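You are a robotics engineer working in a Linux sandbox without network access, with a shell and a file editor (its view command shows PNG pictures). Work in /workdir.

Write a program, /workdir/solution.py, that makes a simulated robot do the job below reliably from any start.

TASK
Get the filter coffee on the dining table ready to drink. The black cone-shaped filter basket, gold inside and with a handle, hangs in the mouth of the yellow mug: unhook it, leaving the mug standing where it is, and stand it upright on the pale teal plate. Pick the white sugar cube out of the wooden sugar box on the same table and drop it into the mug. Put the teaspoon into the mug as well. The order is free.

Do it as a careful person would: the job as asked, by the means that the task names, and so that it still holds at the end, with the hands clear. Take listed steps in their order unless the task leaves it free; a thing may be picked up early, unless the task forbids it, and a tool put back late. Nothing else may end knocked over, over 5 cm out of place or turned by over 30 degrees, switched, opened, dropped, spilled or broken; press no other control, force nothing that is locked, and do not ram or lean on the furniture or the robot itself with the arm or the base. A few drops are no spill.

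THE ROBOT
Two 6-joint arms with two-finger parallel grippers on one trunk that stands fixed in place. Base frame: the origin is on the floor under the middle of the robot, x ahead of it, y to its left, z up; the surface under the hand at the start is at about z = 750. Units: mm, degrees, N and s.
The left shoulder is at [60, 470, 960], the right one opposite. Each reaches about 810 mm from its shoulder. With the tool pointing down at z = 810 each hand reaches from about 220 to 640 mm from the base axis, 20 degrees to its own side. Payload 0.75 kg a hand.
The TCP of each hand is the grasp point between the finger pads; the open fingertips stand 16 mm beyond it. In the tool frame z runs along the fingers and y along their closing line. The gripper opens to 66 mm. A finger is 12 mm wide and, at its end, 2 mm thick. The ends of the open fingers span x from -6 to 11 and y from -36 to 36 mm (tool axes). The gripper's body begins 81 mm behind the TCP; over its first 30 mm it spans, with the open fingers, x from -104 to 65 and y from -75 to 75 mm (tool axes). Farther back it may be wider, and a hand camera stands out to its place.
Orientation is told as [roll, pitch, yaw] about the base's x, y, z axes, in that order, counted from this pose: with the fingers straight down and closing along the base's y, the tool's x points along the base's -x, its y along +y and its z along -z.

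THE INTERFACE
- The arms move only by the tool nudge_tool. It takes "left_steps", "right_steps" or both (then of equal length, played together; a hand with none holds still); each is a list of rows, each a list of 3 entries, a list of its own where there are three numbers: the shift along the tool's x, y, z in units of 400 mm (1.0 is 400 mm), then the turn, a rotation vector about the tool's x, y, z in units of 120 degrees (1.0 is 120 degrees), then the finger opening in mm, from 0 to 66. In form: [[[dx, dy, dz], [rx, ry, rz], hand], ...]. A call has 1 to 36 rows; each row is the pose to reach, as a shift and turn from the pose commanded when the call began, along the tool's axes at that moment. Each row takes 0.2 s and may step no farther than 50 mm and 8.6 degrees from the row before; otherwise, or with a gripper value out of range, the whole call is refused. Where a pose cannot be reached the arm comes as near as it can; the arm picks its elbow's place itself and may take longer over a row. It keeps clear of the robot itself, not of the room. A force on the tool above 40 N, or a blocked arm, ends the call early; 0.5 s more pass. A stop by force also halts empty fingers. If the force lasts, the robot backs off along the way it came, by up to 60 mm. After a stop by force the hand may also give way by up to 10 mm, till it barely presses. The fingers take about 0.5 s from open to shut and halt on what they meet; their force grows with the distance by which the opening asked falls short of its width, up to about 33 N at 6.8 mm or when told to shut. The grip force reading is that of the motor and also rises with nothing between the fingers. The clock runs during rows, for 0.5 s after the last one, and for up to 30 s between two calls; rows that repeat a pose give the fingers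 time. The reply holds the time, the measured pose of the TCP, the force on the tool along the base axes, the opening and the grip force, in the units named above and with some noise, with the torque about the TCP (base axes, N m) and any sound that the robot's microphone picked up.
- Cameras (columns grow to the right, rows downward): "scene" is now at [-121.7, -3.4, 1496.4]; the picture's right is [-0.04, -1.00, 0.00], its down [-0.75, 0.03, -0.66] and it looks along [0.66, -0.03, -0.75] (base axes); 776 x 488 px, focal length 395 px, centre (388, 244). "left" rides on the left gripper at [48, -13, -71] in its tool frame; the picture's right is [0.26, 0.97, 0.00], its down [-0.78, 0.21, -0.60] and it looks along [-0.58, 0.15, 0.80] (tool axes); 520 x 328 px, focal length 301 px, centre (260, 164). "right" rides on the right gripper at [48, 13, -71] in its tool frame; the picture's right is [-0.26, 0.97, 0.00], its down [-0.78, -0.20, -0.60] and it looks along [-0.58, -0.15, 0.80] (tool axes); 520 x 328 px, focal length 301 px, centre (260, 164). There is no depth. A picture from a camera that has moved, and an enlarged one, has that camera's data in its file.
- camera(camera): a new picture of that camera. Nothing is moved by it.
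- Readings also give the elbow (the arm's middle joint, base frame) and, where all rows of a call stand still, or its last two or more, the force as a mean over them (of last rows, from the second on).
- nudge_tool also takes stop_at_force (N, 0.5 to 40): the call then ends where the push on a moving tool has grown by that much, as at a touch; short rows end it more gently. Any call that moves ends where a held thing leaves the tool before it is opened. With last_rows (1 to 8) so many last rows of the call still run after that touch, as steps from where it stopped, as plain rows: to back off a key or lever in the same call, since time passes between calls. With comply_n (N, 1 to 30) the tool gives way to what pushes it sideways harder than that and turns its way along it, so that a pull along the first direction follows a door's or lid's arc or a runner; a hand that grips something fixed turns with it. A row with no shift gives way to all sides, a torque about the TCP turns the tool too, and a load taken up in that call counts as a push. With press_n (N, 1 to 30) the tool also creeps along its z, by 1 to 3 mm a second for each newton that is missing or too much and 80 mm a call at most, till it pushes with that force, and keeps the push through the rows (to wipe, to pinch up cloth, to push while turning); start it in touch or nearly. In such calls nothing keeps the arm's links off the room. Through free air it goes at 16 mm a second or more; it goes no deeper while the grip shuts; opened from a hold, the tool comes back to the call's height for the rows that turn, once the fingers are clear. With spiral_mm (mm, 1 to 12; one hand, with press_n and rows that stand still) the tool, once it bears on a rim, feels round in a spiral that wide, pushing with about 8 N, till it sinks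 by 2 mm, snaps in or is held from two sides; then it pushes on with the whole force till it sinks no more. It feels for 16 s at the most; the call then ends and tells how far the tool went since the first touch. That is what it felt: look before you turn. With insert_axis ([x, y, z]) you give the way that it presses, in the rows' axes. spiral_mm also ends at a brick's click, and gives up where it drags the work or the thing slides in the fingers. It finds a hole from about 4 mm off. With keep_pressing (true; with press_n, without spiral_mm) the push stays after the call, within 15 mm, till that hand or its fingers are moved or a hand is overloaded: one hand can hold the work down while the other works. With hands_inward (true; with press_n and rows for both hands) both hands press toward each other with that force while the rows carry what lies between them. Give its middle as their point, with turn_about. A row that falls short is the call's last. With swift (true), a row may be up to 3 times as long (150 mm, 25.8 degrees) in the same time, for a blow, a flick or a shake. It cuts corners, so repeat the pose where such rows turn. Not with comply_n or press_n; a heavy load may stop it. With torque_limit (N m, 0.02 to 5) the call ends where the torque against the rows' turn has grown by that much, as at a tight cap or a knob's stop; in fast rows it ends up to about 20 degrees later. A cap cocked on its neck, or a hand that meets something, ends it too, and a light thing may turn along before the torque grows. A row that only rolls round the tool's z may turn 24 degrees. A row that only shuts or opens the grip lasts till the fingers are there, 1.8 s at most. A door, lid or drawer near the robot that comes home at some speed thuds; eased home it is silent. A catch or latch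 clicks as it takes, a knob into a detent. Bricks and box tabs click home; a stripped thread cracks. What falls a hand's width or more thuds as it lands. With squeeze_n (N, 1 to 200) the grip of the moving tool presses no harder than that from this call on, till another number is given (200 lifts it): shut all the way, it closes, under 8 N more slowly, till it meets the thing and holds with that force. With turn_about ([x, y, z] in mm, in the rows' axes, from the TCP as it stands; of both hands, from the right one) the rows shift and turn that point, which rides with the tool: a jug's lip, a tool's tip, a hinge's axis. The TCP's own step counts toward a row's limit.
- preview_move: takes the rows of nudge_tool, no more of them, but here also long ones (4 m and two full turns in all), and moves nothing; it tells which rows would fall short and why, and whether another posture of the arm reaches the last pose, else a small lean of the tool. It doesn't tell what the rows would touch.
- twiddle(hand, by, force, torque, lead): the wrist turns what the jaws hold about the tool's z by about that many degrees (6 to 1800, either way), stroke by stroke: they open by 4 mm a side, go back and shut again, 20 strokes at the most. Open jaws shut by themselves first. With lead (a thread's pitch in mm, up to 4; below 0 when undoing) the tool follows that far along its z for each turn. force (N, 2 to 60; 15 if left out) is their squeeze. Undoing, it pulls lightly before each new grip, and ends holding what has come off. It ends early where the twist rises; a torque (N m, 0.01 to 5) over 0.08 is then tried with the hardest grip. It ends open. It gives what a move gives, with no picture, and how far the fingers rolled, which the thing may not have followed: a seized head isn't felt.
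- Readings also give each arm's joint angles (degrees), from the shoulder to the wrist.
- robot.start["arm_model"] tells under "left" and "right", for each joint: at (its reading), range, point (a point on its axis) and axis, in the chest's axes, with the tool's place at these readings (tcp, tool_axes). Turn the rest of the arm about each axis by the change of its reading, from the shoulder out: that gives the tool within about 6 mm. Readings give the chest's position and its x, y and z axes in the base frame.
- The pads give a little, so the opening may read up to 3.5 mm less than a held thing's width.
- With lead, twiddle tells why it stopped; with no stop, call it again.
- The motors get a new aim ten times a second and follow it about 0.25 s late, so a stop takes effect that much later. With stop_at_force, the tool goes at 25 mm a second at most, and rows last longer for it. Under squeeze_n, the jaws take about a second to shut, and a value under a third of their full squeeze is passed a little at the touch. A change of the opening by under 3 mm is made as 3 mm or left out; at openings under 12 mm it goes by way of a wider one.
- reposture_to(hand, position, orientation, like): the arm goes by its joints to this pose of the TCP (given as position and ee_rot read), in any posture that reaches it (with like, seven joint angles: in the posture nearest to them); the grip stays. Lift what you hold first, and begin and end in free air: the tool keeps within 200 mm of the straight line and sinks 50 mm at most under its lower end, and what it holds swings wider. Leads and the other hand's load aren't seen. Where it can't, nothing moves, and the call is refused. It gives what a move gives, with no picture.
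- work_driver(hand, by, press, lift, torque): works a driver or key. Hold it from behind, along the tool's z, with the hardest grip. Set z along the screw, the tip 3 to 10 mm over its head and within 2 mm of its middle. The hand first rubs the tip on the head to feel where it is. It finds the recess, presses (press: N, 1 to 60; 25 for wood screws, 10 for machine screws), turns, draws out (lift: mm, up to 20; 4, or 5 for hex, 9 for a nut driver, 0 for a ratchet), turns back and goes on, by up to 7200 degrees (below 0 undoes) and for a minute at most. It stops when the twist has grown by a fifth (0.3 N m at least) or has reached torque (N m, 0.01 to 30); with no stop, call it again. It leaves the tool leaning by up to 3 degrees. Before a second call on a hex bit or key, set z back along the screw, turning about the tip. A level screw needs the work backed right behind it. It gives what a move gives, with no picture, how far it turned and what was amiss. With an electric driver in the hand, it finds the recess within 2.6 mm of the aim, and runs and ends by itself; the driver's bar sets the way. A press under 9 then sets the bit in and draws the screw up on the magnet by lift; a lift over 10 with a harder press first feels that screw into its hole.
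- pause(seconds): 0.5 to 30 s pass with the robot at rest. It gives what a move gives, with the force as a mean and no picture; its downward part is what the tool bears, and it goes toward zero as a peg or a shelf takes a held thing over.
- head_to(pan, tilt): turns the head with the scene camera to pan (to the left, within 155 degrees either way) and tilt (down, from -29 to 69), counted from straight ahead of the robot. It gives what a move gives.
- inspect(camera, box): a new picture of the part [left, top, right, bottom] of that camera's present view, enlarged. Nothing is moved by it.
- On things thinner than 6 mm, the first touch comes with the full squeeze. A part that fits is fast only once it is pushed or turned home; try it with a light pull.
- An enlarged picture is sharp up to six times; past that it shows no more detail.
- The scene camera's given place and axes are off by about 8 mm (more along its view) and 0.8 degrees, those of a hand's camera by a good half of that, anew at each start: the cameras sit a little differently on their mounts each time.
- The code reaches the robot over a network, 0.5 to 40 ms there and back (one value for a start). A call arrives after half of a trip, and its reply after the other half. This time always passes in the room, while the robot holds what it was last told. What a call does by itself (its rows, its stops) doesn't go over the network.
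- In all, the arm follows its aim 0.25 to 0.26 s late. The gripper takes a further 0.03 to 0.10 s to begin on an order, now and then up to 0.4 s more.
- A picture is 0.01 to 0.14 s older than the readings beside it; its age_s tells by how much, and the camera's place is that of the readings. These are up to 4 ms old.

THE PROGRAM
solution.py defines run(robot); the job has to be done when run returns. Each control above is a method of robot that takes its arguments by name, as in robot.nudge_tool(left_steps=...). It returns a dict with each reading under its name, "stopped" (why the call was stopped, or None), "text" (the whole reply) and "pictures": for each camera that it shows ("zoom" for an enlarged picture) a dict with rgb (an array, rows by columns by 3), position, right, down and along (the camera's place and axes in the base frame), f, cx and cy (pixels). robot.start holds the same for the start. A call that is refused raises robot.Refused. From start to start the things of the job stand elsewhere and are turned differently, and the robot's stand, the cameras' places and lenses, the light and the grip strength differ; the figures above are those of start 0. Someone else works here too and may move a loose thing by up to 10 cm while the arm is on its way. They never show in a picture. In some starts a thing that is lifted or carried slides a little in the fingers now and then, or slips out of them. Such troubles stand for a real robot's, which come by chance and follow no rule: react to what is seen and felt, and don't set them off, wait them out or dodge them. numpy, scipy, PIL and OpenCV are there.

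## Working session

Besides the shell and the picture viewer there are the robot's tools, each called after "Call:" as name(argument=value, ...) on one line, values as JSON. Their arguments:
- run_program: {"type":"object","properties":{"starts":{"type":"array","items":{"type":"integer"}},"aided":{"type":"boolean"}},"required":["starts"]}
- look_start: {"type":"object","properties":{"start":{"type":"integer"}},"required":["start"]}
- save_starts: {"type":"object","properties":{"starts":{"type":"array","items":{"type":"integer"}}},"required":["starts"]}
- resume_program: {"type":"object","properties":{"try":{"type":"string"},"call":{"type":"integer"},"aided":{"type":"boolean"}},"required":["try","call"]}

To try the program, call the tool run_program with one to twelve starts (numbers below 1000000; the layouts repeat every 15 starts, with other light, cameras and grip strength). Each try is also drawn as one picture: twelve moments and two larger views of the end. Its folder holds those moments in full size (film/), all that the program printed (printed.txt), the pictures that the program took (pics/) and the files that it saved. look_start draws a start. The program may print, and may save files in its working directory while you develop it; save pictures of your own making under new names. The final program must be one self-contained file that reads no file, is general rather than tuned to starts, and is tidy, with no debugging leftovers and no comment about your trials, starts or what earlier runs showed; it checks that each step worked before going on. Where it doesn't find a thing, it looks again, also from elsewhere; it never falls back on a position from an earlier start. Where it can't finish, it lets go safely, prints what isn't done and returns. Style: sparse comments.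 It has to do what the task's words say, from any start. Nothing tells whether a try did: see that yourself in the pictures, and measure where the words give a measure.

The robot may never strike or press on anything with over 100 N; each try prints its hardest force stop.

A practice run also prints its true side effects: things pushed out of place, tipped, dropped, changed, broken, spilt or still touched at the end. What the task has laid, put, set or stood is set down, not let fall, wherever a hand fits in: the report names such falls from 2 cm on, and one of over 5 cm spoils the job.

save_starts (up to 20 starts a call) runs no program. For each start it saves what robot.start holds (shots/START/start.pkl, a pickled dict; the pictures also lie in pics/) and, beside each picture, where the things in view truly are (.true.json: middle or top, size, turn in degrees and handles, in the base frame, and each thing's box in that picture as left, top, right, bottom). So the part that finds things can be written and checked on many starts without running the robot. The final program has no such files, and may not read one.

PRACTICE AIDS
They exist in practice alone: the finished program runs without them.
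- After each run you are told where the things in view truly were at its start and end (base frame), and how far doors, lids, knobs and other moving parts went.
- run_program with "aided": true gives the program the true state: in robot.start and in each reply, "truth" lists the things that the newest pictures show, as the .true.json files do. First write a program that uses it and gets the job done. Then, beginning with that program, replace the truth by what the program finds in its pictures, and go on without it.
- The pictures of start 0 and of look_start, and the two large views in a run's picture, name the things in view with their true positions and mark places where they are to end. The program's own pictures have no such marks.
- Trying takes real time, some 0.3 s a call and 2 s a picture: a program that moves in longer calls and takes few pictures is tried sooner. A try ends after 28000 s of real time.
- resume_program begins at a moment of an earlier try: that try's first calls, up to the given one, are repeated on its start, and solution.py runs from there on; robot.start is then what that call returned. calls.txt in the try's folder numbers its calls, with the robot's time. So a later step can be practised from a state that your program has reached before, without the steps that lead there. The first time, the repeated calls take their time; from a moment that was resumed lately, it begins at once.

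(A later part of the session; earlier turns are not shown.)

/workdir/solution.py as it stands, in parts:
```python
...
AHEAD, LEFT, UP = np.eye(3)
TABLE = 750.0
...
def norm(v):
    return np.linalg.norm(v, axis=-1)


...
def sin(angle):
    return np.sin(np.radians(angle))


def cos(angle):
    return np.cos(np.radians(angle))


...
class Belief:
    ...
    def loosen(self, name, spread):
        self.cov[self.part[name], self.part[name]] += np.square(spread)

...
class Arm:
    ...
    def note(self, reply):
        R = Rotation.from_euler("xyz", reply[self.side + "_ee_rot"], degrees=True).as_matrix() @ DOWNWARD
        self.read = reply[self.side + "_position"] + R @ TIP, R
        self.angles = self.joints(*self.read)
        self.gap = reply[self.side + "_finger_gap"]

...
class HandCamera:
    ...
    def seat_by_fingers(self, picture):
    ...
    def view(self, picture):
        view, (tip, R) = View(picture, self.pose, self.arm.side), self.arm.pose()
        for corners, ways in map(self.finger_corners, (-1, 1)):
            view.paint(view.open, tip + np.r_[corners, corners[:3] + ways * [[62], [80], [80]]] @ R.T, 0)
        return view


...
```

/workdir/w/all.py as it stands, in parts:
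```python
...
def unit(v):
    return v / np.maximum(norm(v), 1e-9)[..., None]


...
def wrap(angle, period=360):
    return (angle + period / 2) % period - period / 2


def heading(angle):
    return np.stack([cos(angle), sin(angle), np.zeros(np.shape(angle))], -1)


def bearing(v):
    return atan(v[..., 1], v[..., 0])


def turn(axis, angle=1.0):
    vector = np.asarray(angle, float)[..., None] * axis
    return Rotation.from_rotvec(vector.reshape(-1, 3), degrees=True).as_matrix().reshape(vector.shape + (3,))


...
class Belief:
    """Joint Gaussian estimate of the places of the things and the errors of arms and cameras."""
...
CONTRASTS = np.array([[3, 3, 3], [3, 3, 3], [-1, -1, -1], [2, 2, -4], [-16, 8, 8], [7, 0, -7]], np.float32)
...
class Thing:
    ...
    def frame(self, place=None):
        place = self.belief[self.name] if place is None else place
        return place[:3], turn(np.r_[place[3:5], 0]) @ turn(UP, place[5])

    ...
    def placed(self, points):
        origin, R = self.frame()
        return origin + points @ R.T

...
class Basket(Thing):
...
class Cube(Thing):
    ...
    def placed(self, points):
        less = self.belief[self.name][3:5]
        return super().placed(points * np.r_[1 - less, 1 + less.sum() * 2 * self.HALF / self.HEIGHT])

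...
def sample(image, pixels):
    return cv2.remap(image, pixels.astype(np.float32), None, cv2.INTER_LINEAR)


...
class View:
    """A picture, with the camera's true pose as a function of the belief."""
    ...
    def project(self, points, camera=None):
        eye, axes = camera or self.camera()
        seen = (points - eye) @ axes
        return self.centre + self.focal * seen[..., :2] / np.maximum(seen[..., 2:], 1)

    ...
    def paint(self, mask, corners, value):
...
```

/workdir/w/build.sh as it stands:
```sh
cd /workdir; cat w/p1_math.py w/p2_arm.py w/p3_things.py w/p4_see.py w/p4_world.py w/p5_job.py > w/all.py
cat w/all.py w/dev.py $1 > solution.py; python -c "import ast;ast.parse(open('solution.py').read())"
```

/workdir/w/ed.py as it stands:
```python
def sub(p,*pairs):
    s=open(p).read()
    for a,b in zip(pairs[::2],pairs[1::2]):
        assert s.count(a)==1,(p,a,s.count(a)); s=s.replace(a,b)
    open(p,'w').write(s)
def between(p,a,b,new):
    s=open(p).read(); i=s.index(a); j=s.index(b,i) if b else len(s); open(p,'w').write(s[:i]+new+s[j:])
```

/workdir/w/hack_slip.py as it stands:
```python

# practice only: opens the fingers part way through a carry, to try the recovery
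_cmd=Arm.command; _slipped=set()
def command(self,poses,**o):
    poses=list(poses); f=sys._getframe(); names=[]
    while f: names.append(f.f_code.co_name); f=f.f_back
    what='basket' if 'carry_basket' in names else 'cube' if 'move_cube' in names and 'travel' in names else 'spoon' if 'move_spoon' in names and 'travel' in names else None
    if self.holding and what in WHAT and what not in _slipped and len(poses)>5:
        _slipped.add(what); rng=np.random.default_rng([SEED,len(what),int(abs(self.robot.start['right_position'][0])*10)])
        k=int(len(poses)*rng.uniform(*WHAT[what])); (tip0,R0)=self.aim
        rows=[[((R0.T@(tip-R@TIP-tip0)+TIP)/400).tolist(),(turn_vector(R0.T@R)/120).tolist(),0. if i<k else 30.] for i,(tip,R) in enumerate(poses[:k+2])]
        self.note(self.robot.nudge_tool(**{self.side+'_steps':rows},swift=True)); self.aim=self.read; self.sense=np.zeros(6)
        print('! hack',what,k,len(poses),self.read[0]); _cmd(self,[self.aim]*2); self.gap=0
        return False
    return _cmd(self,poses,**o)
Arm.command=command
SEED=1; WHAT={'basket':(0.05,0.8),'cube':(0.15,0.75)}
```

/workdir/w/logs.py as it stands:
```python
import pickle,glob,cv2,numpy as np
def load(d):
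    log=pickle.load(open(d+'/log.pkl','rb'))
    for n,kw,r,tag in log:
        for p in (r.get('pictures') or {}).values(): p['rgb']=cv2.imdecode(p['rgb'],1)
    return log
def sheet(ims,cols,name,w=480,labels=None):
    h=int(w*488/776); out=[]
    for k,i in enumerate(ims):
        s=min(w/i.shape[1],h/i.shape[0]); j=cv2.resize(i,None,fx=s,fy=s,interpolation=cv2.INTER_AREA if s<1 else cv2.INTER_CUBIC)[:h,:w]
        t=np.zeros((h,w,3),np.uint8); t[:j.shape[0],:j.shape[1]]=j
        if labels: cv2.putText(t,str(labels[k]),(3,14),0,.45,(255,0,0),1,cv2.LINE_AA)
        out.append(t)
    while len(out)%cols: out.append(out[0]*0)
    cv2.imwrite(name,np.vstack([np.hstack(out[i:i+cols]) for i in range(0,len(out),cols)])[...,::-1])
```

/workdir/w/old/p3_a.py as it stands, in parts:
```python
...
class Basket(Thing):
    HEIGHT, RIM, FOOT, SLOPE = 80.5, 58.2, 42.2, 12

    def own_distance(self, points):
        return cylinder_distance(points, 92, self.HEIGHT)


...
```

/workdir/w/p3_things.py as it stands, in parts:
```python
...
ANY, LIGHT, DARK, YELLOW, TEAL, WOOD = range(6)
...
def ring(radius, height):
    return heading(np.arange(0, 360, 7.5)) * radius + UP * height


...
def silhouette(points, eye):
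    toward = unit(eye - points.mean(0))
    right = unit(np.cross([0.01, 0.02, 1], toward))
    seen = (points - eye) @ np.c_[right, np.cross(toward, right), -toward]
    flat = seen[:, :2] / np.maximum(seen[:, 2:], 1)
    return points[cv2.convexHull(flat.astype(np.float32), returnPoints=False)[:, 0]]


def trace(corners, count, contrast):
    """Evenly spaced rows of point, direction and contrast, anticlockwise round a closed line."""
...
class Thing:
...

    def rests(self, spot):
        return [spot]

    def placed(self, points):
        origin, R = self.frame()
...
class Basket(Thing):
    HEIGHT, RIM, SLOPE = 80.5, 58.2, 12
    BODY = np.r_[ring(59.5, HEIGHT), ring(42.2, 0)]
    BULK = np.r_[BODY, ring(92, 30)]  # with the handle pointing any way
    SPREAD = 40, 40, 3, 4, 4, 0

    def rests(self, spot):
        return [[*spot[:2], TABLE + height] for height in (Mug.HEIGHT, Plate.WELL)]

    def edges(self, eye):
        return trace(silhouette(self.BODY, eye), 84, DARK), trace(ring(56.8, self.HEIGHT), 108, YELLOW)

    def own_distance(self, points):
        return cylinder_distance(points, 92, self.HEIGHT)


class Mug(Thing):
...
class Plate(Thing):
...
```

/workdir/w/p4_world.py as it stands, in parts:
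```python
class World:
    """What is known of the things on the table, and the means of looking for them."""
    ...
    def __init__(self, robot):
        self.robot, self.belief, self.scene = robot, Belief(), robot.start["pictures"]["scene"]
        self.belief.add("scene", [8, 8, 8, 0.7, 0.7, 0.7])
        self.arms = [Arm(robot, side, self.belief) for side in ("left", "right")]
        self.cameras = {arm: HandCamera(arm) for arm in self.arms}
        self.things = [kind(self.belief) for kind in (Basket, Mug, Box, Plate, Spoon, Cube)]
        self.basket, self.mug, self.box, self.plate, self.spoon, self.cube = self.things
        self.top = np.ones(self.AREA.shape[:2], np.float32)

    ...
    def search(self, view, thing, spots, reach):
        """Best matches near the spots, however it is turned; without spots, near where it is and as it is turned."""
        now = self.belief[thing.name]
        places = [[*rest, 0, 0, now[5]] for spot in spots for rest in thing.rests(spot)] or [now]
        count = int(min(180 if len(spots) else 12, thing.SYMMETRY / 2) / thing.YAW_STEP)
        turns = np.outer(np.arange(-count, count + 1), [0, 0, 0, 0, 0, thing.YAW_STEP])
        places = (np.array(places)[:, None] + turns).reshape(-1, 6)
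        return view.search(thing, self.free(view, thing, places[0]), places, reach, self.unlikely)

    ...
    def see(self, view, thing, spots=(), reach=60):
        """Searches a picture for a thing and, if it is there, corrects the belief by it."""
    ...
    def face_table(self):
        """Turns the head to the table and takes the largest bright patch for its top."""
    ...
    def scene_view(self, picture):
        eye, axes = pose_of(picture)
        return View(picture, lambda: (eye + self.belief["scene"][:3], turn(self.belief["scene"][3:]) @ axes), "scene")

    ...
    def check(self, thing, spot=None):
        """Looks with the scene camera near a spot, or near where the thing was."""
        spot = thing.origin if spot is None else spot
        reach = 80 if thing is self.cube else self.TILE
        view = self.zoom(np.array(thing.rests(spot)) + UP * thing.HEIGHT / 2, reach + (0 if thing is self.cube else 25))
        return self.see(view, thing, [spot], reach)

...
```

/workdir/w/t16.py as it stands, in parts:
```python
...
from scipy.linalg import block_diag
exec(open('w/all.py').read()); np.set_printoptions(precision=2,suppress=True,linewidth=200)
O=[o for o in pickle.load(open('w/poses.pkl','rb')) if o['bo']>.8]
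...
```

```bash
cd /workdir && for s in 0 12 7; do echo == $s; sed -n '/! hack basket/,$p' runs/013_start$s/trace.txt | grep -v "^  #.*inspect" | cut -c1-190 | head -34; done
```

```text
== 0
! hack basket 3 19 [427.3  94.2 930.1]
  #38 t42.2 l 2 [426.8  94.7 929.9] [-15.3, -12.3, 5.5] F [6.2, -8.9, -4.2] gap 0.0 command follow glide
  #39 t43.4 l 2 [427.1  94.7 930.2] [-15.4, -12.4, 5.5] F [14.6, -15.5, 0.2] gap 44.4 command grip let_go
  #40 t45.3 l 7 [ 409.   110.3 1003.1] [-16.1, -12.9, 5.1] F [0.5, -0.5, -8.7] gap 44.4 command follow glide
  #41 t48.4 l 13 [ 328.1  398.8 1087.8] [-6.0, -1.4, 0.0] F [12.4, -3.2, 6.2] gap 44.4 command follow travel
     SEE 43 scene basket ok sc 0.59 seen 1.00 bo 0.93 sur 0 [456.6  -8.1 841.3   0.2  -0.3   0. ] [-7.1  4.4 11.  -0.4 -0.4 -0.3]
     SEE 44 scene plate ok sc 0.50 seen 1.00 bo 0.97 sur -0 [331.3 267.2 750.    0.1  -0.3  -1.2] [-6.7  4.4 11.6 -0.4 -0.4 -0.3]
     SEE 45 scene mug ok sc 0.19 seen 0.47 bo 0.88 sur 0 [465.8 -30.8 750.    0.1  -0.    1.7] [-6.6  4.5 11.8 -0.5 -0.4 -0.3]
basket plan left 0.0010554144582734962 -15.0 [449.8  45.1 901.5] [-49.   45.7 -59.3   4.8  57.6 -64.2]
  #46 t52.6 l 15 [402.6  58.  996.1] [-16.4, -12.8, 14.5] F [-8.4, 10.4, -2.3] gap 44.4 command follow travel
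     SEE 47 left basket ok sc 0.28 seen 0.45 bo 0.91 sur 1 [455.1  -8.1 842.4   0.1  -0.2   0. ] [ 0.7 -0.7 -3.1  3.9  1.3 -0.9]
  #48 t54.3 l 5 [429.   50.7 947.6] [-15.1, -11.8, 14.4] F [-13.6, 14.9, -3.2] gap 44.4 command follow glide
     SEE 49 left basket ok sc 0.21 seen 0.34 bo 0.98 sur 1 [454.8  -8.5 842.4   0.1  -0.1   0. ] [ 1.2 -0.7 -2.6  3.7  1.4 -0.8]
  #50 t55.7 l 4 [445.2  44.4 907. ] [-15.3, -12.2, 14.9] F [-2.1, 0.1, 4.6] gap 44.4 command follow glide
  #51 t56.6 l 2 [447.7  44.5 921. ] [-16.7, -13.3, 15.5] F [14.1, -14.7, -1.7] gap 44.4 command follow glide
  #52 t58.5 l 7 [425.7  56.3 981.7] [-16.8, -13.2, 15.2] F [4.2, -4.2, -6.7] gap 44.4 command follow glide
  #53 t62.1 l 15 [ 327.2  400.7 1087.5] [-5.9, -1.3, -0.2] F [12.6, -3.9, 7.2] gap 44.4 command follow travel
     SEE 54 scene basket ok sc 0.60 seen 1.00 bo 0.93 sur 0 [455.2  -8.4 842.1   0.1  -0.2   0. ] [-6.9  5.1 12.3 -0.5 -0.4 -0.4]
     SEE 55 scene plate ok sc 0.51 seen 1.00 bo 1.00 sur 0 [330.7 267.1 750.    0.   -0.3  -1.3] [-6.7  5.  12.6 -0.5 -0.3 -0.4]
     SEE 56 scene mug ok sc 0.20 seen 0.47 bo 0.89 sur -0 [465.2 -30.9 750.    0.1  -0.    1.1] [-6.6  5.1 12.7 -0.5 -0.3 -0.4]
basket plan left 0.0009515554674895294 -15.0 [448.6  45.  902.2] [-49.1  46.1 -59.8   4.8  57.4 -64.3]
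  #57 t66.1 l 15 [400.4  58.6 998. ] [-16.3, -12.9, 14.3] F [-11.0, 16.0, -6.1] gap 44.4 command follow travel
     SEE 58 left basket ok sc 0.28 seen 0.45 bo 0.92 sur 0 [455.   -8.4 842.2   0.1  -0.1   0. ] [ 1.4 -1.1 -3.2  3.7  1.3 -0.8]
  #59 t67.8 l 5 [429.3  50.9 947.2] [-15.2, -12.1, 14.5] F [-14.0, 14.5, -3.8] gap 44.4 command follow glide
     SEE 60 left basket ok sc 0.21 seen 0.33 bo 0.95 sur 1 [454.7  -8.7 842.3   0.   -0.1   0. ] [ 1.8 -1.1 -2.8  3.5  1.4 -0.7]
  #61 t69.2 l 4 [444.1  44.1 907.4] [-15.4, -12.1, 15.0] F [-1.7, 2.0, 4.1] gap 44.4 command follow glide
  #62 t70.1 l 2 [446.3  45.4 906.9] [-15.2, -12.8, 15.0] F [3.5, -3.0, 6.1] gap 44.4 command follow glide
  #63 t71.0 l 2 [443.4  44.1 919.2] [-16.5, -12.9, 15.2] F [12.9, -16.8, -1.2] gap 44.4 command follow glide
  #64 t73.0 l 7 [422.8  55.9 979.8] [-16.0, -12.8, 14.8] F [0.9, 0.8, -8.4] gap 44.4 command follow glide
  #65 t76.5 l 15 [ 326.3  401.1 1087.8] [-5.6, -1.7, -0.1] F [12.8, -3.5, 7.2] gap 44.4 command follow travel
     SEE 66 scene basket ok sc 0.59 seen 1.00 bo 0.93 sur 0 [455.1  -8.6 842.1   0.1  -0.1   0. ] [-6.7  5.4 13.  -0.5 -0.3 -0.4]
     SEE 67 scene plate ok sc 0.51 seen 1.00 bo 0.99 sur 0 [330.4 266.9 750.    0.   -0.3  -1.5] [-6.5  5.4 13.2 -0.5 -0.3 -0.4]
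     SEE 68 scene mug ok sc 0.20 seen 0.47 bo 0.92 sur 0 [464.9 -31.2 750.    0.2  -0.1   1.2] [-6.4  5.5 13.4 -0.5 -0.3 -0.4]
basket plan left 0.0009375734886271533 -15.0 [448.5  44.8 902.2] [-49.2  46.2 -59.9   5.   57.4 -64.4]
== 12
! hack basket 1 17 [429.7  -9.2 919.7]
  #38 t41.8 l 2 [429.6  -9.  919.4] [16.7, -22.8, -105.4] F [16.2, -19.5, -0.2] gap 0.0 command follow glide
  #39 t42.9 l 2 [429.7  -8.5 919.2] [16.7, -22.8, -105.5] F [7.1, -7.7, -4.1] gap 43.9 command grip let_go
  #40 t44.9 l 7 [422.2  28.6 993.5] [18.2, -23.9, -105.6] F [11.1, -11.2, -0.9] gap 43.9 command follow glide
  #41 t49.4 l 20 [ 333.3  415.7 1080. ] [4.3, -1.6, -2.2] F [13.5, -3.5, 6.7] gap 43.9 command follow travel
     SEE 43 scene basket ok sc 0.63 seen 1.00 bo 1.00 sur 0 [513.3 -31.8 841.3  -0.    0.4   0. ] [-12.8   4.1  -0.3   0.4  -0.2   0.3]
     SEE 44 scene plate ok sc 0.53 seen 1.00 bo 0.97 sur -0 [348.9 174.1 750.1  -0.   -0.3   0.8] [-12.3   3.9   0.2   0.4  -0.1   0.2]
     SEE 45 scene mug ok sc 0.17 seen 0.39 bo 0.97 sur 1 [514.  -30.  750.    0.    0.   -3.5] [-12.3   3.9   0.1   0.4  -0.1   0.2]
basket plan left 0.025629792156820205 30.0 [459.9 -38.  901.6] [-50.1  34.2 -43.7  -8.6  53.1  52.2]
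  #46 t54.4 l 19 [445.   22.1 974.1] [18.0, -24.3, -102.3] F [-14.0, 15.6, -3.5] gap 43.9 command follow travel
     SEE 47 left basket ok sc 0.38 seen 0.82 bo 0.86 sur 0 [512.8 -31.6 841.5   0.    0.3   0. ] [ 1.1 -0.3  3.5 -6.5 -1.4 -0.9]
  #48 t56.2 l 6 [448.3 -18.6 930.4] [17.5, -23.2, -102.9] F [-15.4, 19.3, -2.8] gap 43.9 command follow glide
     SEE 49 left basket ok sc 0.23 seen 0.55 bo 0.86 sur 0 [513.  -31.6 841.5   0.    0.2   0. ] [ 1.1 -0.3  3.3 -6.6 -1.4 -1. ]
  #50 t57.8 l 5 [458.6 -42.6 892.1] [17.5, -23.2, -102.8] F [-16.5, 22.1, -2.0] gap 43.9 command follow glide
  #51 t58.9 l 3 [458.4 -45.5 915.3] [19.3, -24.4, -103.2] F [13.9, -16.0, -3.3] gap 43.9 command follow glide
  #52 t60.8 l 7 [443.3 -10.7 971.8] [19.3, -24.7, -103.0] F [16.5, -19.4, 1.0] gap 43.9 command follow glide
  #53 t65.1 l 19 [ 334.3  414.6 1082.4] [4.5, -1.6, -2.4] F [13.2, -4.5, 7.2] gap 43.9 command follow travel
     SEE 54 scene basket ok sc 0.61 seen 1.00 bo 1.00 sur 0 [513.1 -31.6 841.3   0.    0.3   0. ] [-12.9   3.8   0.    0.4  -0.2   0.3]
     SEE 55 scene plate ok sc 0.52 seen 1.00 bo 0.97 sur -0 [348.5 174.2 750.1  -0.1  -0.4   0.9] [-12.6   3.6   0.4   0.4  -0.1   0.3]
     SEE 56 scene mug ok sc 0.17 seen 0.39 bo 0.98 sur -3 [513.4 -29.8 750.1   0.    0.  -11.3] [-12.6   3.6   0.2   0.4  -0.1   0.3]
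basket plan left 0.023574985682598623 30.0 [459.5 -37.9 901.5] [-50.2  34.5 -44.1  -8.4  52.7  52.3]
  #57 t69.9 l 19 [445.8  22.2 973. ] [18.7, -24.4, -103.1] F [-8.6, 9.3, -0.2] gap 43.9 command follow travel
     SEE 58 left basket ok sc 0.38 seen 0.82 bo 0.85 sur 0 [513.  -31.5 841.2   0.    0.3   0. ] [ 1.4 -0.5  3.3 -6.6 -1.4 -1. ]
  #59 t71.5 l 5 [448.5 -18.8 933.8] [17.4, -22.8, -102.5] F [-15.3, 19.8, -4.1] gap 43.9 command follow glide
     SEE 60 left basket ok sc 0.22 seen 0.53 bo 0.83 sur 0 [513.2 -31.5 841.2  -0.    0.3   0. ] [ 1.3 -0.5  3.1 -6.6 -1.4 -1.1]
  #61 t73.1 l 5 [455.4 -43.3 890.7] [17.5, -23.0, -102.6] F [-16.9, 20.8, -1.2] gap 43.9 command follow glide
  #62 t74.2 l 3 [457.2 -44.9 914.2] [19.2, -24.6, -103.9] F [17.6, -22.0, -1.4] gap 43.9 command follow glide
  #63 t76.1 l 7 [446.7  -8.  970. ] [19.2, -25.0, -103.5] F [16.3, -19.6, 1.7] gap 43.9 command follow glide
  #64 t80.5 l 19 [ 332.4  417.8 1081.5] [4.6, -1.6, -2.8] F [13.1, -4.8, 7.0] gap 43.9 command follow travel
     SEE 65 scene basket ok sc 0.61 seen 1.00 bo 1.00 sur 0 [513.1 -31.6 841.1  -0.    0.3   0. ] [-12.8   3.4   0.2   0.4  -0.1   0.3]
     SEE 66 scene plate ok sc 0.52 seen 1.00 bo 0.97 sur -0 [348.2 174.2 750.1  -0.1  -0.4   0.9] [-12.6   3.3   0.5   0.4  -0.1   0.3]
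     SEE 67 scene mug ok sc 0.17 seen 0.38 bo 0.98 sur -2 [513.  -29.7 750.1   0.    0.   -9. ] [-12.6   3.2   0.4   0.5  -0.1   0.3]
basket plan left 0.022988777759444103 30.0 [459.6 -37.8 901.3] [-50.2  34.5 -44.2  -8.4  52.7  52.4]
  #68 t85.3 l 19 [446.8  23.  977.4] [18.5, -24.2, -102.7] F [-14.2, 15.6, -3.3] gap 43.9 command follow travel
== 7
! hack basket 10 19 [376.6 229.1 845.3]
  #36 t42.1 l 2 [375.8 230.5 844.9] [-14.9, -13.3, -10.2] F [10.1, -6.3, -3.8] gap 0.0 command follow glide
  #37 t43.4 l 2 [375.7 230.6 845. ] [-14.9, -13.3, -10.2] F [4.0, -2.6, -6.2] gap 43.8 command grip let_go
  #38 t45.3 l 7 [362.4 248.1 912.4] [-15.5, -14.1, -10.4] F [-0.4, -1.2, -9.6] gap 43.8 command follow glide
  #39 t47.9 l 10 [ 326.9  399.4 1083.5] [-4.0, -0.3, 1.0] F [1.7, -1.7, -8.1] gap 43.8 command follow travel
     SEE 41 scene basket ok sc 0.55 seen 1.00 bo 0.90 sur 0 [373.5 121.  753.9  -0.3   0.7   0. ] [ 2.1 -1.   0.1 -0.2 -0.2 -0.3]
     SEE 42 scene plate ok sc 0.52 seen 1.00 bo 0.93 sur 0 [310.4 278.  750.1  -0.   -0.2  -1.7] [ 2.4 -1.1  0.4 -0.2 -0.1 -0.3]
     SEE 43 scene mug ok sc 0.44 seen 1.00 bo 0.79 sur 0 [464.1 -29.9 750.   -0.   -0.1   3.5] [ 3.  -1.2  1.  -0.2 -0.1 -0.3]
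basket plan left 0.00019883237731024186 15.0 [358.3  69.9 814.3] [-59.8  43.7 -73.7  18.4  57.9 -50.6]
  #44 t52.1 l 15 [314.4  75.8 898. ] [9.8, -13.6, -19.9] F [-5.5, 14.6, -0.1] gap 43.8 command follow travel
     SEE 45 left basket ok sc 0.33 seen 0.68 bo 0.95 sur 2 [375.7 121.6 752.1  -0.2   0.4   0. ] [-1.4  0.3  0.3  2.8  0.4  0.4]
  #46 t53.7 l 5 [344.   67.3 853.7] [9.6, -13.3, -20.6] F [-8.8, 14.8, 1.9] gap 43.8 command follow glide
     SEE 47 left basket ok sc 0.26 seen 0.47 bo 0.99 sur 0 [375.8 121.7 751.9  -0.1   0.3   0. ] [-1.3  0.2  0.5  2.8  0.4  0.5]
  #48 t55.3 l 5 [360.6  71.5 808.8] [9.5, -13.4, -20.1] F [1.1, -3.2, 5.6] gap 43.8 command follow glide
  #49 t56.2 l 2 [361.8  71.3 815.9] [9.3, -14.0, -19.5] F [6.4, -12.2, -5.0] gap 43.8 command follow glide
  #50 t58.1 l 7 [338.7  64.7 876.4] [9.1, -14.1, -19.6] F [0.1, 0.6, -8.3] gap 43.8 command follow glide
  #51 t61.9 l 16 [ 326.   400.5 1085.4] [-3.6, -0.7, 1.1] F [11.9, -4.6, 6.2] gap 43.8 command follow travel
     SEE 52 scene basket ok sc 0.54 seen 1.00 bo 0.91 sur 0 [375.8 121.8 751.5  -0.2   0.4   0. ] [ 2.9 -1.1  0.8 -0.2 -0.1 -0.3]
     SEE 53 scene plate ok sc 0.52 seen 1.00 bo 0.92 sur -0 [310.6 278.3 750.1  -0.   -0.3  -1.8] [ 3.1 -1.1  0.9 -0.2 -0.1 -0.3]
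     SEE 54 scene mug ok sc 0.44 seen 1.00 bo 0.81 sur 0 [464.1 -29.7 750.   -0.1  -0.1   2.9] [ 3.5 -1.3  1.1 -0.1 -0.  -0.3]
basket plan left 0.00018920869991756402 15.0 [360.5  70.5 811.6] [-59.7  43.1 -73.7  19.1  57.1 -51. ]
  #55 t66.1 l 16 [317.8  75.  894. ] [9.9, -14.1, -20.4] F [-6.1, 12.6, 1.2] gap 43.8 command follow travel
     SEE 56 left basket ok sc 0.36 seen 0.66 bo 0.96 sur 0 [375.8 122.1 751.3  -0.1   0.4   0. ] [-1.2  0.1  0.3  2.6  0.4  0.5]
  #57 t67.7 l 5 [345.2  65.9 851.4] [9.7, -13.5, -20.4] F [-8.9, 15.0, 0.1] gap 43.8 command follow glide
     SEE 58 left basket ok sc 0.24 seen 0.45 bo 0.98 sur 0 [375.9 122.  751.3  -0.1   0.4   0. ] [-1.2  0.2  0.4  2.6  0.4  0.5]
  #59 t69.3 l 5 [359.9  73.1 809.7] [9.9, -13.2, -19.6] F [-0.4, -1.9, 4.9] gap 43.8 command follow glide
  #60 t70.2 l 2 [361.2  71.4 816.2] [9.4, -14.0, -20.2] F [7.1, -10.7, -6.4] gap 43.8 command follow glide
  #61 t72.1 l 7 [336.5  64.9 875.3] [9.5, -14.1, -20.6] F [1.0, 1.2, -8.9] gap 43.8 command follow glide
  #62 t75.9 l 16 [ 327.8  401.3 1084.4] [-3.5, -0.9, 1.2] F [12.8, -4.2, 5.6] gap 43.8 command follow travel
     SEE 63 scene basket ok sc 0.54 seen 1.00 bo 0.91 sur 0 [375.9 122.  751.   -0.1   0.4   0. ] [ 3.3 -1.4  1.1 -0.1 -0.  -0.3]
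     SEE 64 scene plate ok sc 0.52 seen 1.00 bo 0.92 sur -0 [310.4 278.6 750.1  -0.   -0.3  -1.9] [ 3.4 -1.5  1.2 -0.1 -0.  -0.3]
     SEE 65 scene mug ok sc 0.45 seen 1.00 bo 0.83 sur 0 [463.7 -29.6 750.   -0.1  -0.2   2.3] [ 3.8 -1.6  1.4 -0.1  0.  -0.3]
basket plan left 0.00018922817650752723 15.0 [360.6  70.7 811.1] [-59.8  43.1 -73.7  19.3  57.1 -51.1]
  #66 t80.1 l 16 [316.1  73.7 892.9] [10.0, -14.5, -20.3] F [-5.8, 12.4, 0.5] gap 43.8 command follow travel
```

```bash
cd /workdir && cat runs/0*/trace.txt runs/00*/printed.txt | grep -h "!!" | sed 's/#[0-9]* //; s/row [0-9]*/row N/g; s/[0-9.]* N/X N/g' | cut -c1-330 | sort | uniq -c | sort -rn | head -20
```

```text
    124   !!X None ['stops so far: 1, the hardest at X N']
      5   !!X None ['heard: thud']
      4   !! stopped in rowX N (right hand): the force on the tool passed its limit at X N (the readings are from after the stop); the commanded pose is now the measured one ['stops so far: 1, the hardest at X N', 'stopped in rowX N (right hand): the force on the tool passed its limit at X N (the readings are from after the stop); the c
      4   !! stopped in rowX N (right hand): the force on the tool passed its limit at X N (the readings are from after the stop); the commanded pose is now the measured one ['stops so far: 1, the hardest at X N', 'stopped in rowX N (
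      2   !! stopped in rowX N (left hand): the held thing left the tool; the commanded pose is now the measured one ['stopped in rowX N (left hand): the held thing left the tool; the commanded pose is now the measured one']
      1   !! stopped in rowX N (right hand): the held thing left the tool; the commanded pose is now the measured one []
      1   !! stopped in rowX N (right hand): the held thing left the tool; the commanded pose is now the measured one ['stops so far: 1, the hardest at X N', 'stopped in rowX N (right hand): the held thing left the tool; the commanded pose is now the measured one']
      1   !! stopped in rowX N (right hand): the held thing left the tool; the commanded pose is now the measured one ['stops so far: 1, the hardest at X N', 'stopped in rowX N (right hand): the held thing left the tool; the commanded
      1   !! stopped in rowX N (left hand): the held thing left the tool; the commanded pose is now the measured one []
```

```bash
cd /workdir && for s in 3 5; do grep "\* filter" runs/013_start$s/trace.txt | tail -2; done; grep -h "reach" runs/00*/printed.txt | cut -c1-300 | sort | uniq -c | sort -rn | head -5; python - <<'E'
import sys; sys.path.insert(0,'w')
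from logs import *
ims=[];L=[]
for s in (3,5):
    rows=pickle.load(open(f'runs/013_start{s}/rows.pkl','rb'))
    rs=[r for r in rows if r['thing']=='basket' and not r['ok']]
    rs=rs[:1]+sorted([r for r in rs if r['cam']!='scene'],key=lambda r:-r['score'])[:2]
    for r in rs: ims.append(cv2.imdecode(r['im'],1)); L.append(f'{s} '+r['s'])
sheet(ims[:12],3,'w/a.png',480,L)
E
```

```text
      * filter basket [469.0, 152.0, 807.0] yaw 62.0 tilt 79 [712.0, 903.0]
      * filter basket [470.0, 154.0, 807.0] yaw 62.0 tilt 79 [713.0, 901.0]
      * filter basket [526.0, -27.0, 909.0] yaw 0.0 tilt 0 [868.0, 950.0]
      * filter basket [440.0, 115.0, 807.0] yaw 29.0 tilt 79 [712.0, 902.0]
```

View /workdir/w/a.png

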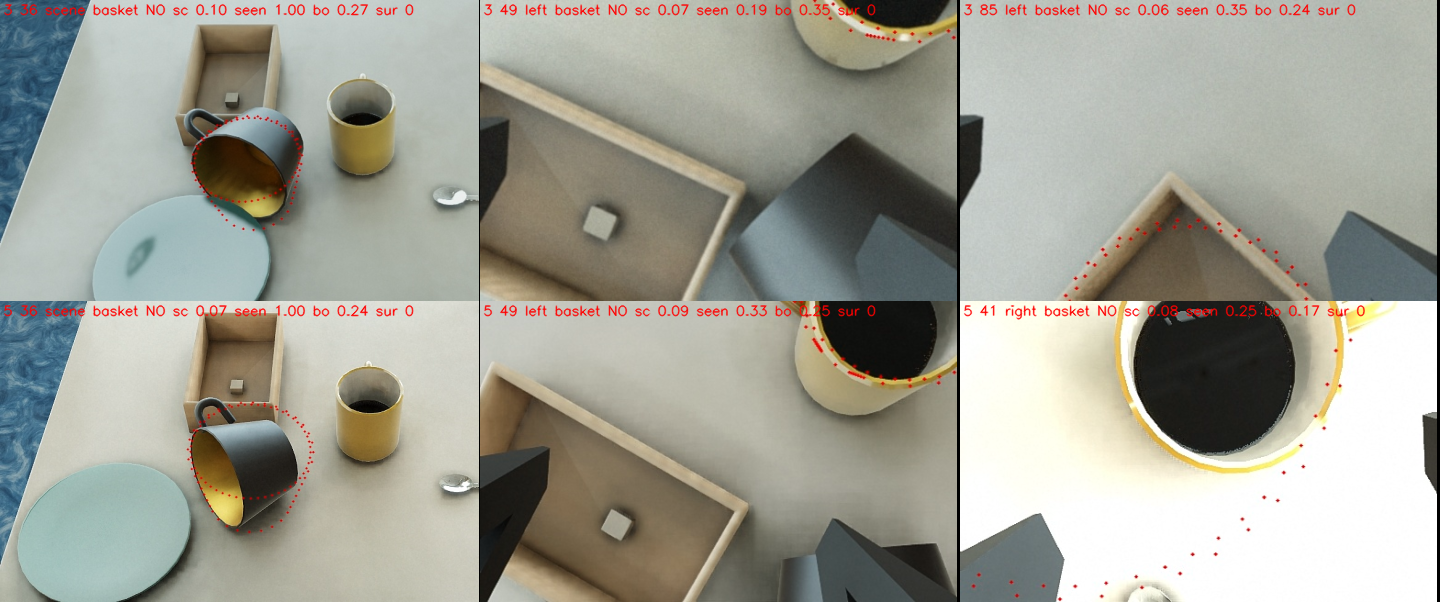

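```bash
cd /workdir && python - <<'E'
import sys; sys.path.insert(0,'w')
from ed import *
sub('w/hack_slip.py','self.aim=self.read; self.sense=np.zeros(6)','self.aim=poses[:k+2][-1]')
sub('w/p3_things.py',
'''    def rests(self, spot):
        return [spot]
''','''    def rests(self, spot):
        """Places and leans in which it may lie at a spot."""
        return [[*spot, 0, 0]]
''',
'''        return [[*spot[:2], TABLE + height] for height in (Mug.HEIGHT, Plate.WELL)]

    def edges(self, eye):
        return trace(silhouette(self.BODY, eye), 84, DARK), trace(ring(56.8, self.HEIGHT), 108, YELLOW)
''','''        upright = [[*spot[:2], TABLE + height, 0, 0] for height in (Mug.HEIGHT, Plate.WELL)]
        return upright + [[*spot[:2], TABLE + self.FOOT * sin(lean), lean * cos(way), lean * sin(way)]
                          for lean in (26, 52, 90 - self.SLOPE) for way in range(0, 360, 780 // lean)]

    def edges(self, eye):
        mouth = [trace(ring(56.8, self.HEIGHT), 108, YELLOW)] * int(eye[2] > self.HEIGHT + 40)
        return trace(silhouette(self.BODY, eye), 84, DARK), *mouth
''',
'''    HEIGHT, RIM, SLOPE = 80.5, 58.2, 12
    BODY = np.r_[ring(59.5, HEIGHT), ring(42.2, 0)]
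''','''    HEIGHT, RIM, FOOT, SLOPE = 80.5, 58.2, 42.2, 12
    BODY = np.r_[ring(59.5, HEIGHT), ring(FOOT, 0)]
''')
sub('w/p4_world.py','[[*rest, 0, 0, now[5]] for','[[*rest, now[5]] for','np.array(thing.rests(spot)) + UP','np.array(thing.rests(spot))[:, :3] + UP')
E
sh w/build.sh
cat > w/hd.py <<'E'
# gathers basket views (picture, camera pose, place, true yaw) from logged runs
import sys,os; sys.path.insert(0,'w')
from logs import *
exec(open('solution.py').read())
def print(*a): pass
out=[]
for d in sorted(glob.glob('runs/'+sys.argv[1])):
    log=load(d); old=pickle.load(open(d+'/rows.pkl','rb'))
    class Rb:
        start=log[0][2]; log=[]
        def head_to(**k): pass
        def camera(camera): return log[Rb.head+1][2]
    w=World(Rb); last=None; T=None; nb=0
    for i,(n,kw,r,tag) in enumerate(log):
        Rb.log=log[:i+1]
        for t in r.get('truth') or []:
            if t['name']=='filter basket': T=t
        if n=='head_to': Rb.head=i; w.face_table()
        if n=='nudge_tool':
            for a in w.arms:
                if a.side+'_steps' in kw:
                    b=a.read[0]; a.note(r); w.belief.loosen(a.side,np.sqrt(norm(a.read[0]-b)/100)*np.repeat([.7,.08],3))
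                    o=kw[a.side+'_steps'][-1][2]
                    if o==0 and a.opening!=0: last.known=False
                    a.opening=o
        for row in [x for x in old if x['i']==i and x['thing'] not in('cube','spoon')]:
            p=list(r['pictures'].values())[0]; t=[t for t in w.things if t.name==row['thing']][0]
            if row['cam']=='scene': v=w.scene_view(p)
            else:
                c=w.cameras[w.arms[row['cam']=='right']]; last=t
                if n=='camera': c.seat_by_fingers(p)
                v=c.view(p)
            t.known=t.known and row['known']
            if t is w.basket and not row['ok']:
                nb+=1
                if nb>2: continue
            if row['tag']=='wide': spot=row['place'][:3].copy(); spot[2]=750; ok=w.see(v,t,[spot],110)
            elif t.known: ok=w.see(v,t)
            else: continue
            if t is w.basket:
                if ok: out.append((d,i,row['cam'],p,v.camera(),v.open,w.belief['basket'],T))
                if not row['ok'] or T['tilt']>5: builtins.print(d,i,row['cam'],ok,w.last,T)
pickle.dump(out,open('w/hd.pkl','wb'))
E
time python w/hd.py '013_*' | cut -c1-400
```

```text
runs/013_start13 40 scene True {'score': np.float64(0.40358150005340576), 'seen': np.float64(1.0), 'borne': np.float64(0.828125), 'surprise': np.float64(0.0), 'place': array([348.1, 141.4, 766.5,  14.7,   7.8,   0. ]), 'known': False} {'name': 'filter basket', 'centre': [367.0, 142.0, 802.0], 'size': [149.0, 114.0, 81.0], 'yaw': 46.0, 'tilt': 16, 'foot_top_z': [741.0, 863.0]}
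runs/013_start13 41 scene True {'score': np.float64(0.4138212203979492), 'seen': np.float64(1.0), 'borne': np.float64(0.828125), 'surprise': np.float64(-0.0), 'place': array([348. , 141.5, 766.5,  14.7,   7.8,   0. ]), 'known': False} {'name': 'filter basket', 'centre': [367.0, 142.0, 802.0], 'size': [149.0, 114.0, 81.0], 'yaw': 46.0, 'tilt': 16, 'foot_top_z': [741.0, 863.0]}
runs/013_start13 45 left True {'score': np.float64(0.25921954822540283), 'seen': np.float64(0.4427083333333333), 'borne': np.float64(0.9882352941176471), 'surprise': np.float64(1.104691811447696), 'place': array([348.9, 139.5, 765. ,  14. ,   8. ,   0. ]), 'known': True} {'name': 'filter basket', 'centre': [367.0, 142.0, 802.0], 'size': [149.0, 114.0, 81.0], 'yaw': 46.0, 'tilt': 16, 'foot_top_z': 
runs/013_start13 47 left True {'score': np.float64(0.21154408156871796), 'seen': np.float64(0.3489583333333333), 'borne': np.float64(1.0), 'surprise': np.float64(0.21899883907516265), 'place': array([348.7, 140.9, 765.1,  14.1,   8. ,   0. ]), 'known': True} {'name': 'filter basket', 'centre': [367.0, 142.0, 802.0], 'size': [149.0, 114.0, 81.0], 'yaw': 46.0, 'tilt': 16, 'foot_top_z': [741.0, 863.0
runs/013_start13 49 left True {'score': np.float64(0.15983822059631347), 'seen': np.float64(0.2760416666666667), 'borne': np.float64(0.9433962264150944), 'surprise': np.float64(0.5626728393352263), 'place': array([348.8, 140.2, 764.9,  14.3,   7.9,   0. ]), 'known': True} {'name': 'filter basket', 'centre': [367.0, 142.0, 802.0], 'size': [149.0, 114.0, 81.0], 'yaw': 46.0, 'tilt': 16, 'foot_top_z':
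runs/013_start13 54 scene True {'score': np.float64(0.3679040789604187), 'seen': np.float64(1.0), 'borne': np.float64(0.8489583333333334), 'surprise': np.float64(0.4256401789562929), 'place': array([350.4, 141.7, 763.6,  14.4,   7.4,   0. ]), 'known': True} {'name': 'filter basket', 'centre': [367.0, 142.0, 802.0], 'size': [149.0, 114.0, 81.0], 'yaw': 46.0, 'tilt': 16, 'foot_top_z': [741.0, 863.0]
runs/013_start13 58 left True {'score': np.float64(0.26776366543769836), 'seen': np.float64(0.4479166666666667), 'borne': np.float64(0.9534883720930233), 'surprise': np.float64(0.1403565464693266), 'place': array([349.6, 142.4, 764.3,  14.4,   7.7,   0. ]), 'known': True} {'name': 'filter basket', 'centre': [367.0, 142.0, 802.0], 'size': [149.0, 114.0, 81.0], 'yaw': 46.0, 'tilt': 16, 'foot_top_z':
runs/013_start13 60 left True {'score': np.float64(0.22178902034651107), 'seen': np.float64(0.3645833333333333), 'borne': np.float64(1.0142857142857142), 'surprise': np.float64(0.16206588201657535), 'place': array([350.1, 141.2, 764. ,  14.1,   7.7,   0. ]), 'known': True} {'name': 'filter basket', 'centre': [367.0, 142.0, 802.0], 'size': [149.0, 114.0, 81.0], 'yaw': 46.0, 'tilt': 16, 'foot_top_z'
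runs/013_start13 63 left True {'score': np.float64(0.17913887512683868), 'seen': np.float64(0.296875), 'borne': np.float64(1.0), 'surprise': np.float64(0.6708377529379159), 'place': array([350.7, 140.9, 764. ,  14.3,   7.5,   0. ]), 'known': True} {'name': 'filter basket', 'centre': [367.0, 142.0, 802.0], 'size': [149.0, 114.0, 81.0], 'yaw': 46.0, 'tilt': 16, 'foot_top_z': [741.0, 863.0]}
runs/013_start3 36 scene True {'score': np.float64(0.41491952538490295), 'seen': np.float64(1.0), 'borne': np.float64(0.7083333333333334), 'surprise': np.float64(0.0), 'place': array([501.9, 127.7, 790.9, -27.7, -74.4,   0. ]), 'known': False} {'name': 'filter basket', 'centre': [470.0, 153.0, 807.0], 'size': [149.0, 114.0, 81.0], 'yaw': 62.0, 'tilt': 79, 'foot_top_z': [712.0, 902.0]}
runs/013_start3 37 scene True {'score': np.float64(0.41112443804740906), 'seen': np.float64(1.0), 'borne': np.float64(0.6927083333333334), 'surprise': np.float64(-0.0), 'place': array([501.8, 127.7, 790.8, -27.7, -74.3,   0. ]), 'known': False} {'name': 'filter basket', 'centre': [470.0, 153.0, 807.0], 'size': [149.0, 114.0, 81.0], 'yaw': 62.0, 'tilt': 79, 'foot_top_z': [712.0, 902.0]}
runs/013_start5 36 scene True {'score': np.float64(0.3790684938430786), 'seen': np.float64(1.0), 'borne': np.float64(0.8072916666666666), 'surprise': np.float64(0.0), 'place': array([455.2,  78.4, 790.8, -63.6, -46.9,   0. ]), 'known': False} {'name': 'filter basket', 'centre': [440.0, 115.0, 807.0], 'size': [149.0, 114.0, 81.0], 'yaw': 29.0, 'tilt': 79, 'foot_top_z': [712.0, 902.0]}
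runs/013_start5 37 scene True {'score': np.float64(0.3715042769908905), 'seen': np.float64(1.0), 'borne': np.float64(0.8125), 'surprise': np.float64(0.0), 'place': array([454.9,  78.3, 790.9, -63.6, -47. ,   0. ]), 'known': False} {'name': 'filter basket', 'centre': [440.0, 115.0, 807.0], 'size': [149.0, 114.0, 81.0], 'yaw': 29.0, 'tilt': 79, 'foot_top_z': [712.0, 902.0]}
runs/013_start9 41 scene True {'score': np.float64(0.351060152053833), 'seen': np.float64(1.0), 'borne': np.float64(0.8854166666666666), 'surprise': np.float64(0.0), 'place': array([424.9,  94.1, 766.9, -13. ,  -7.8,   0. ]), 'known': False} {'name': 'filter basket', 'centre': [429.0, 113.0, 805.0], 'size': [149.0, 114.0, 81.0], 'yaw': 35.0, 'tilt': 14, 'foot_top_z': [751.0, 859.0]}
runs/013_start9 45 left True {'score': np.float64(0.4364024610519409), 'seen': np.float64(0.8177083333333334), 'borne': np.float64(0.9808917197452229), 'surprise': np.float64(0.7235613504398193), 'place': array([423.9,  97.1, 766.7, -12.4,  -7.7,   0. ]), 'known': True} {'name': 'filter basket', 'centre': [429.0, 113.0, 805.0], 'size': [149.0, 114.0, 81.0], 'yaw': 35.0, 'tilt': 14, 'foot_top_z': [
runs/013_start9 47 left True {'score': np.float64(0.4020194709300995), 'seen': np.float64(0.7083333333333334), 'borne': np.float64(0.9926470588235294), 'surprise': np.float64(0.46913487901863304), 'place': array([424.3,  95.5, 766.8, -12.5,  -8. ,   0. ]), 'known': True} {'name': 'filter basket', 'centre': [429.0, 113.0, 805.0], 'size': [149.0, 114.0, 81.0], 'yaw': 35.0, 'tilt': 14, 'foot_top_z': 
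runs/013_start9 50 left True {'score': np.float64(0.23443417251110077), 'seen': np.float64(0.453125), 'borne': np.float64(0.9425287356321839), 'surprise': np.float64(0.43548764387947747), 'place': array([423.1,  95.6, 766.8, -12.4,  -7.6,   0. ]), 'known': True} {'name': 'filter basket', 'centre': [429.0, 113.0, 805.0], 'size': [149.0, 114.0, 81.0], 'yaw': 35.0, 'tilt': 14, 'foot_top_z': [751.0, 8
real	0m54.951s
user	1m7.051s
sys	0m3.258s
```

```bash
cd /workdir && time python w/hd.py '01[123]_*' >/dev/null; cat > w/hd2.py <<'E'
import sys; sys.path.insert(0,'w')
from logs import *
exec(open('w/all.py').read())
D=pickle.load(open('w/hd.pkl','rb')); b=Belief(); t=Basket(b); res=[]; ims=[]; L=[]
LOOP=np.array([[72,0,70],[80,0,66],[86,0,56],[86,0,46]])
for d,i,cam,p,pose,op,place,T in D:
    v=View(p,lambda:pose,cam); v.open=op; b['basket']=place
    pts=t.placed(LOOP@turn(UP,np.arange(0,360,3)).swapaxes(1,2))
    free=op.copy(); v.paint(free,t.placed(t.BODY*1.03),0)
    px=v.project(pts); lg=sample(cv2.GaussianBlur(v.logs.mean(-1),(0,0),1),px); ok=sample(free.astype(np.float32),px)>0.99
    sides=np.minimum(*(np.roll(np.where(ok,lg,-9),k,0) for k in(-5,5)))
    sc=np.sort((sides-lg)*ok,1)[:,1]
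    k=sc.argmax(); hd=t.frame()[1]@heading(3*k); e=wrap(bearing(hd)-T['yaw'])
    res.append((cam=='scene',sc[k],e,T['tilt']))
    if sc[k]>.15 and abs(e)>20 or len(ims)<3 and cam!='scene' and sc[k]>.5:
        im=p['rgb'].copy()
        for u in px[k]: cv2.circle(im,tuple(u.round().astype(int).tolist()),3,(255,0,0),-1)
        ims.append(im); L.append('%s %d %s %.2f %.0f'%(d[5:],i,cam,sc[k],e))
res=np.array(res)
for s in(0,1):
    r=res[res[:,0]==s]
    for lo,hi in((-9,.1),(.1,.2),(.2,.3),(.3,.5),(.5,9)):
        q=r[(r[:,1]>=lo)&(r[:,1]<hi)]; print('scene' if s else 'hand',lo,hi,len(q),'bad',(abs(q[:,2])>20).sum())
print(len(ims)); sheet(ims[:12],4,'w/a.png',420,L)
E
python w/hd2.py
```

```text
hand -9 0.1 69 bad 14
hand 0.1 0.2 7 bad 7
hand 0.2 0.3 2 bad 2
hand 0.3 0.5 0 bad 0
hand 0.5 9 0 bad 0
scene -9 0.1 35 bad 27
scene 0.1 0.2 6 bad 4
scene 0.2 0.3 1 bad 1
scene 0.3 0.5 4 bad 4
scene 0.5 9 0 bad 0
11Traceback (most recent call last):
  File "/workdir/w/hd.py", line 33, in <module>
    t.known=t.known and row['known']
                        ~~~^^^^^^^^^
KeyError: 'known'

real	0m1.395s
user	0m1.585s
sys	0m0.133s
```

```bash
cd /workdir && sed -i "s/row\['known'\]/row.get('known',True)/" w/hd.py && time python w/hd.py '01[23]_*' >/dev/null; cat > w/hd3.py <<'E'
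import sys; sys.path.insert(0,'w')
from logs import *
exec(open('w/all.py').read())
D=pickle.load(open('w/hd.pkl','rb')); b=Belief(); t=Basket(b); ims=[]; L=[]
# unwrap the plane of the handle, where the view is from the side
for d,i,cam,p,pose,op,place,T in D:
    v=View(p,lambda:pose,cam); b['basket']=place
    if T['tilt']>3: continue
    h=heading(T['yaw']); o=t.origin; side=abs(unit(pose[0]-o-UP*50)@np.cross(UP,h))
    r,z=np.meshgrid(np.arange(30,110,.25),np.arange(90,10,-.25)); P=o+r[...,None]*h+z[...,None]*UP
    px=v.project(P)
    if (px.min((0,1))<0).any() or (px.max((0,1))>v.size).any(): continue
    im=sample(p['rgb'],px).copy(); im[::40,::2]=[255,0,0]; im[::2,::40]=[255,0,0]
    ims.append((side,im,'%s %s %.2f'%(d[5:],cam,side)))
ims.sort(key=lambda x:-x[0]); sheet([x[1] for x in ims[:16:2]],4,'w/a.png',420,[x[2] for x in ims[:16:2]])
E
python w/hd3.py
```

```text
real	1m45.054s
user	2m4.605s
sys	0m5.424s
```

View /workdir/w/a.png

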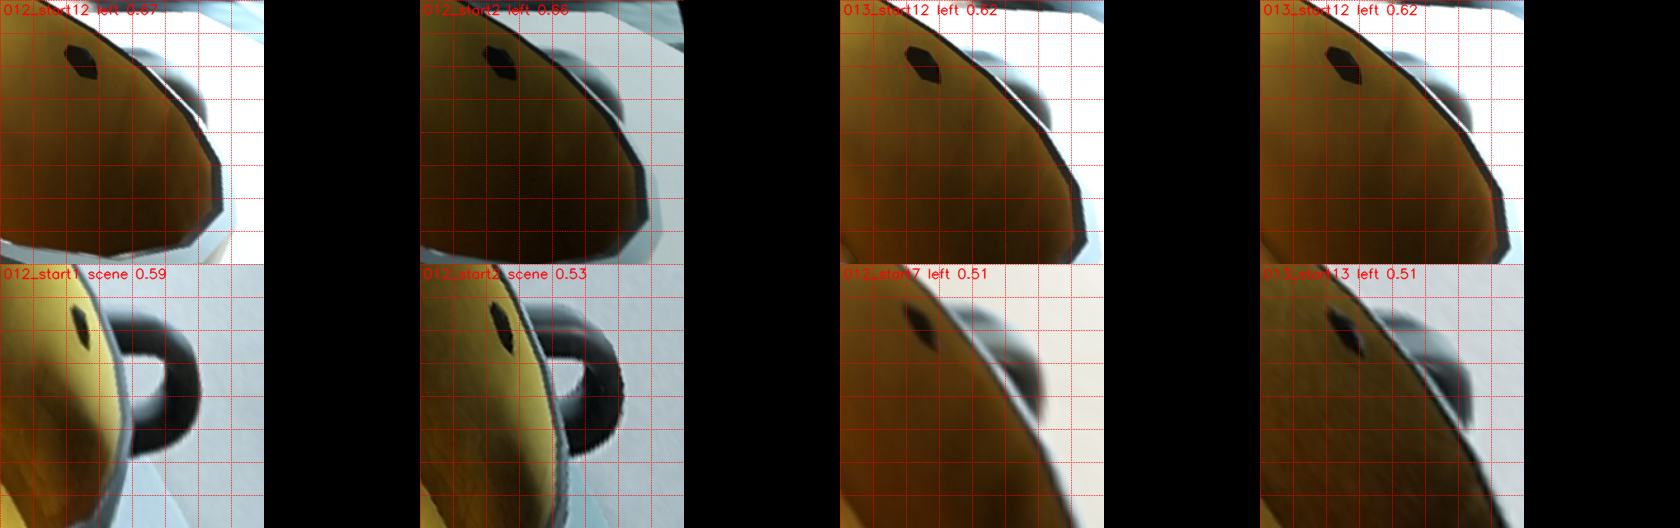

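```bash
cd /workdir && cat > w/hd2.py <<'E'
import sys; sys.path.insert(0,'w')
from logs import *
exec(open('w/all.py').read())
D=pickle.load(open('w/hd.pkl','rb')); b=Belief(); t=Basket(b); res=[]; ims=[]; L=[]
for d,i,cam,p,pose,op,place,T in D:
    v=View(p,lambda:pose,cam); v.open=op; b['basket']=place
    around=np.arange(0,360,2)
    pts=t.placed(np.array([heading(around)*(54.3+.21*k)+UP*(70+k) for k in(-2,0,2)]))
    px=v.project(pts); gold=sample(v.logs@CONTRASTS[YELLOW],px).mean(0)*(sample(op,px).min(0))
    eye=(pose[0]-t.origin)@t.frame()[1]
    facing=(unit(eye-heading(around)*54-UP*70)*(UP*sin(12)-heading(around)*cos(12))).sum(-1)>.25
    sc=(np.minimum(np.roll(gold,4),np.roll(gold,-4))-gold)*facing*sample(op,px).min(0)
    k=sc.argmax(); hd=t.frame()[1]@heading(2*k); e=wrap(bearing(hd)-T['yaw'])
    res.append((cam=='scene',sc[k],e,T['tilt']))
    if sc[k]>.5 and abs(e)>15:
        im=p['rgb'].copy()
        for u in px[:,k]: cv2.circle(im,tuple(u.round().astype(int).tolist()),3,(255,0,0),-1)
        ims.append(im); L.append('%s %d %s %.2f %.0f'%(d[5:],i,cam,sc[k],e))
res=np.array(res)
for s in(0,1):
    r=res[res[:,0]==s]
    for lo,hi in((-9,.2),(.2,.4),(.4,.6),(.6,.8),(.8,1.2),(1.2,19)):
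        q=r[(r[:,1]>=lo)&(r[:,1]<hi)]; print('scene' if s else 'hand',lo,hi,len(q),'bad',(abs(q[:,2])>15).sum())
print(len(ims),L); ims and sheet(ims[:12],4,'w/a.png',420,L)
E
python w/hd2.py
```

```text
hand -9 0.2 54 bad 48
hand 0.2 0.4 4 bad 2
hand 0.4 0.6 0 bad 0
hand 0.6 0.8 0 bad 0
hand 0.8 1.2 0 bad 0
hand 1.2 19 66 bad 0
scene -9 0.2 1 bad 0
scene 0.2 0.4 3 bad 3
scene 0.4 0.6 0 bad 0
scene 0.6 0.8 2 bad 0
scene 0.8 1.2 0 bad 0
scene 1.2 19 70 bad 0
0 []
```

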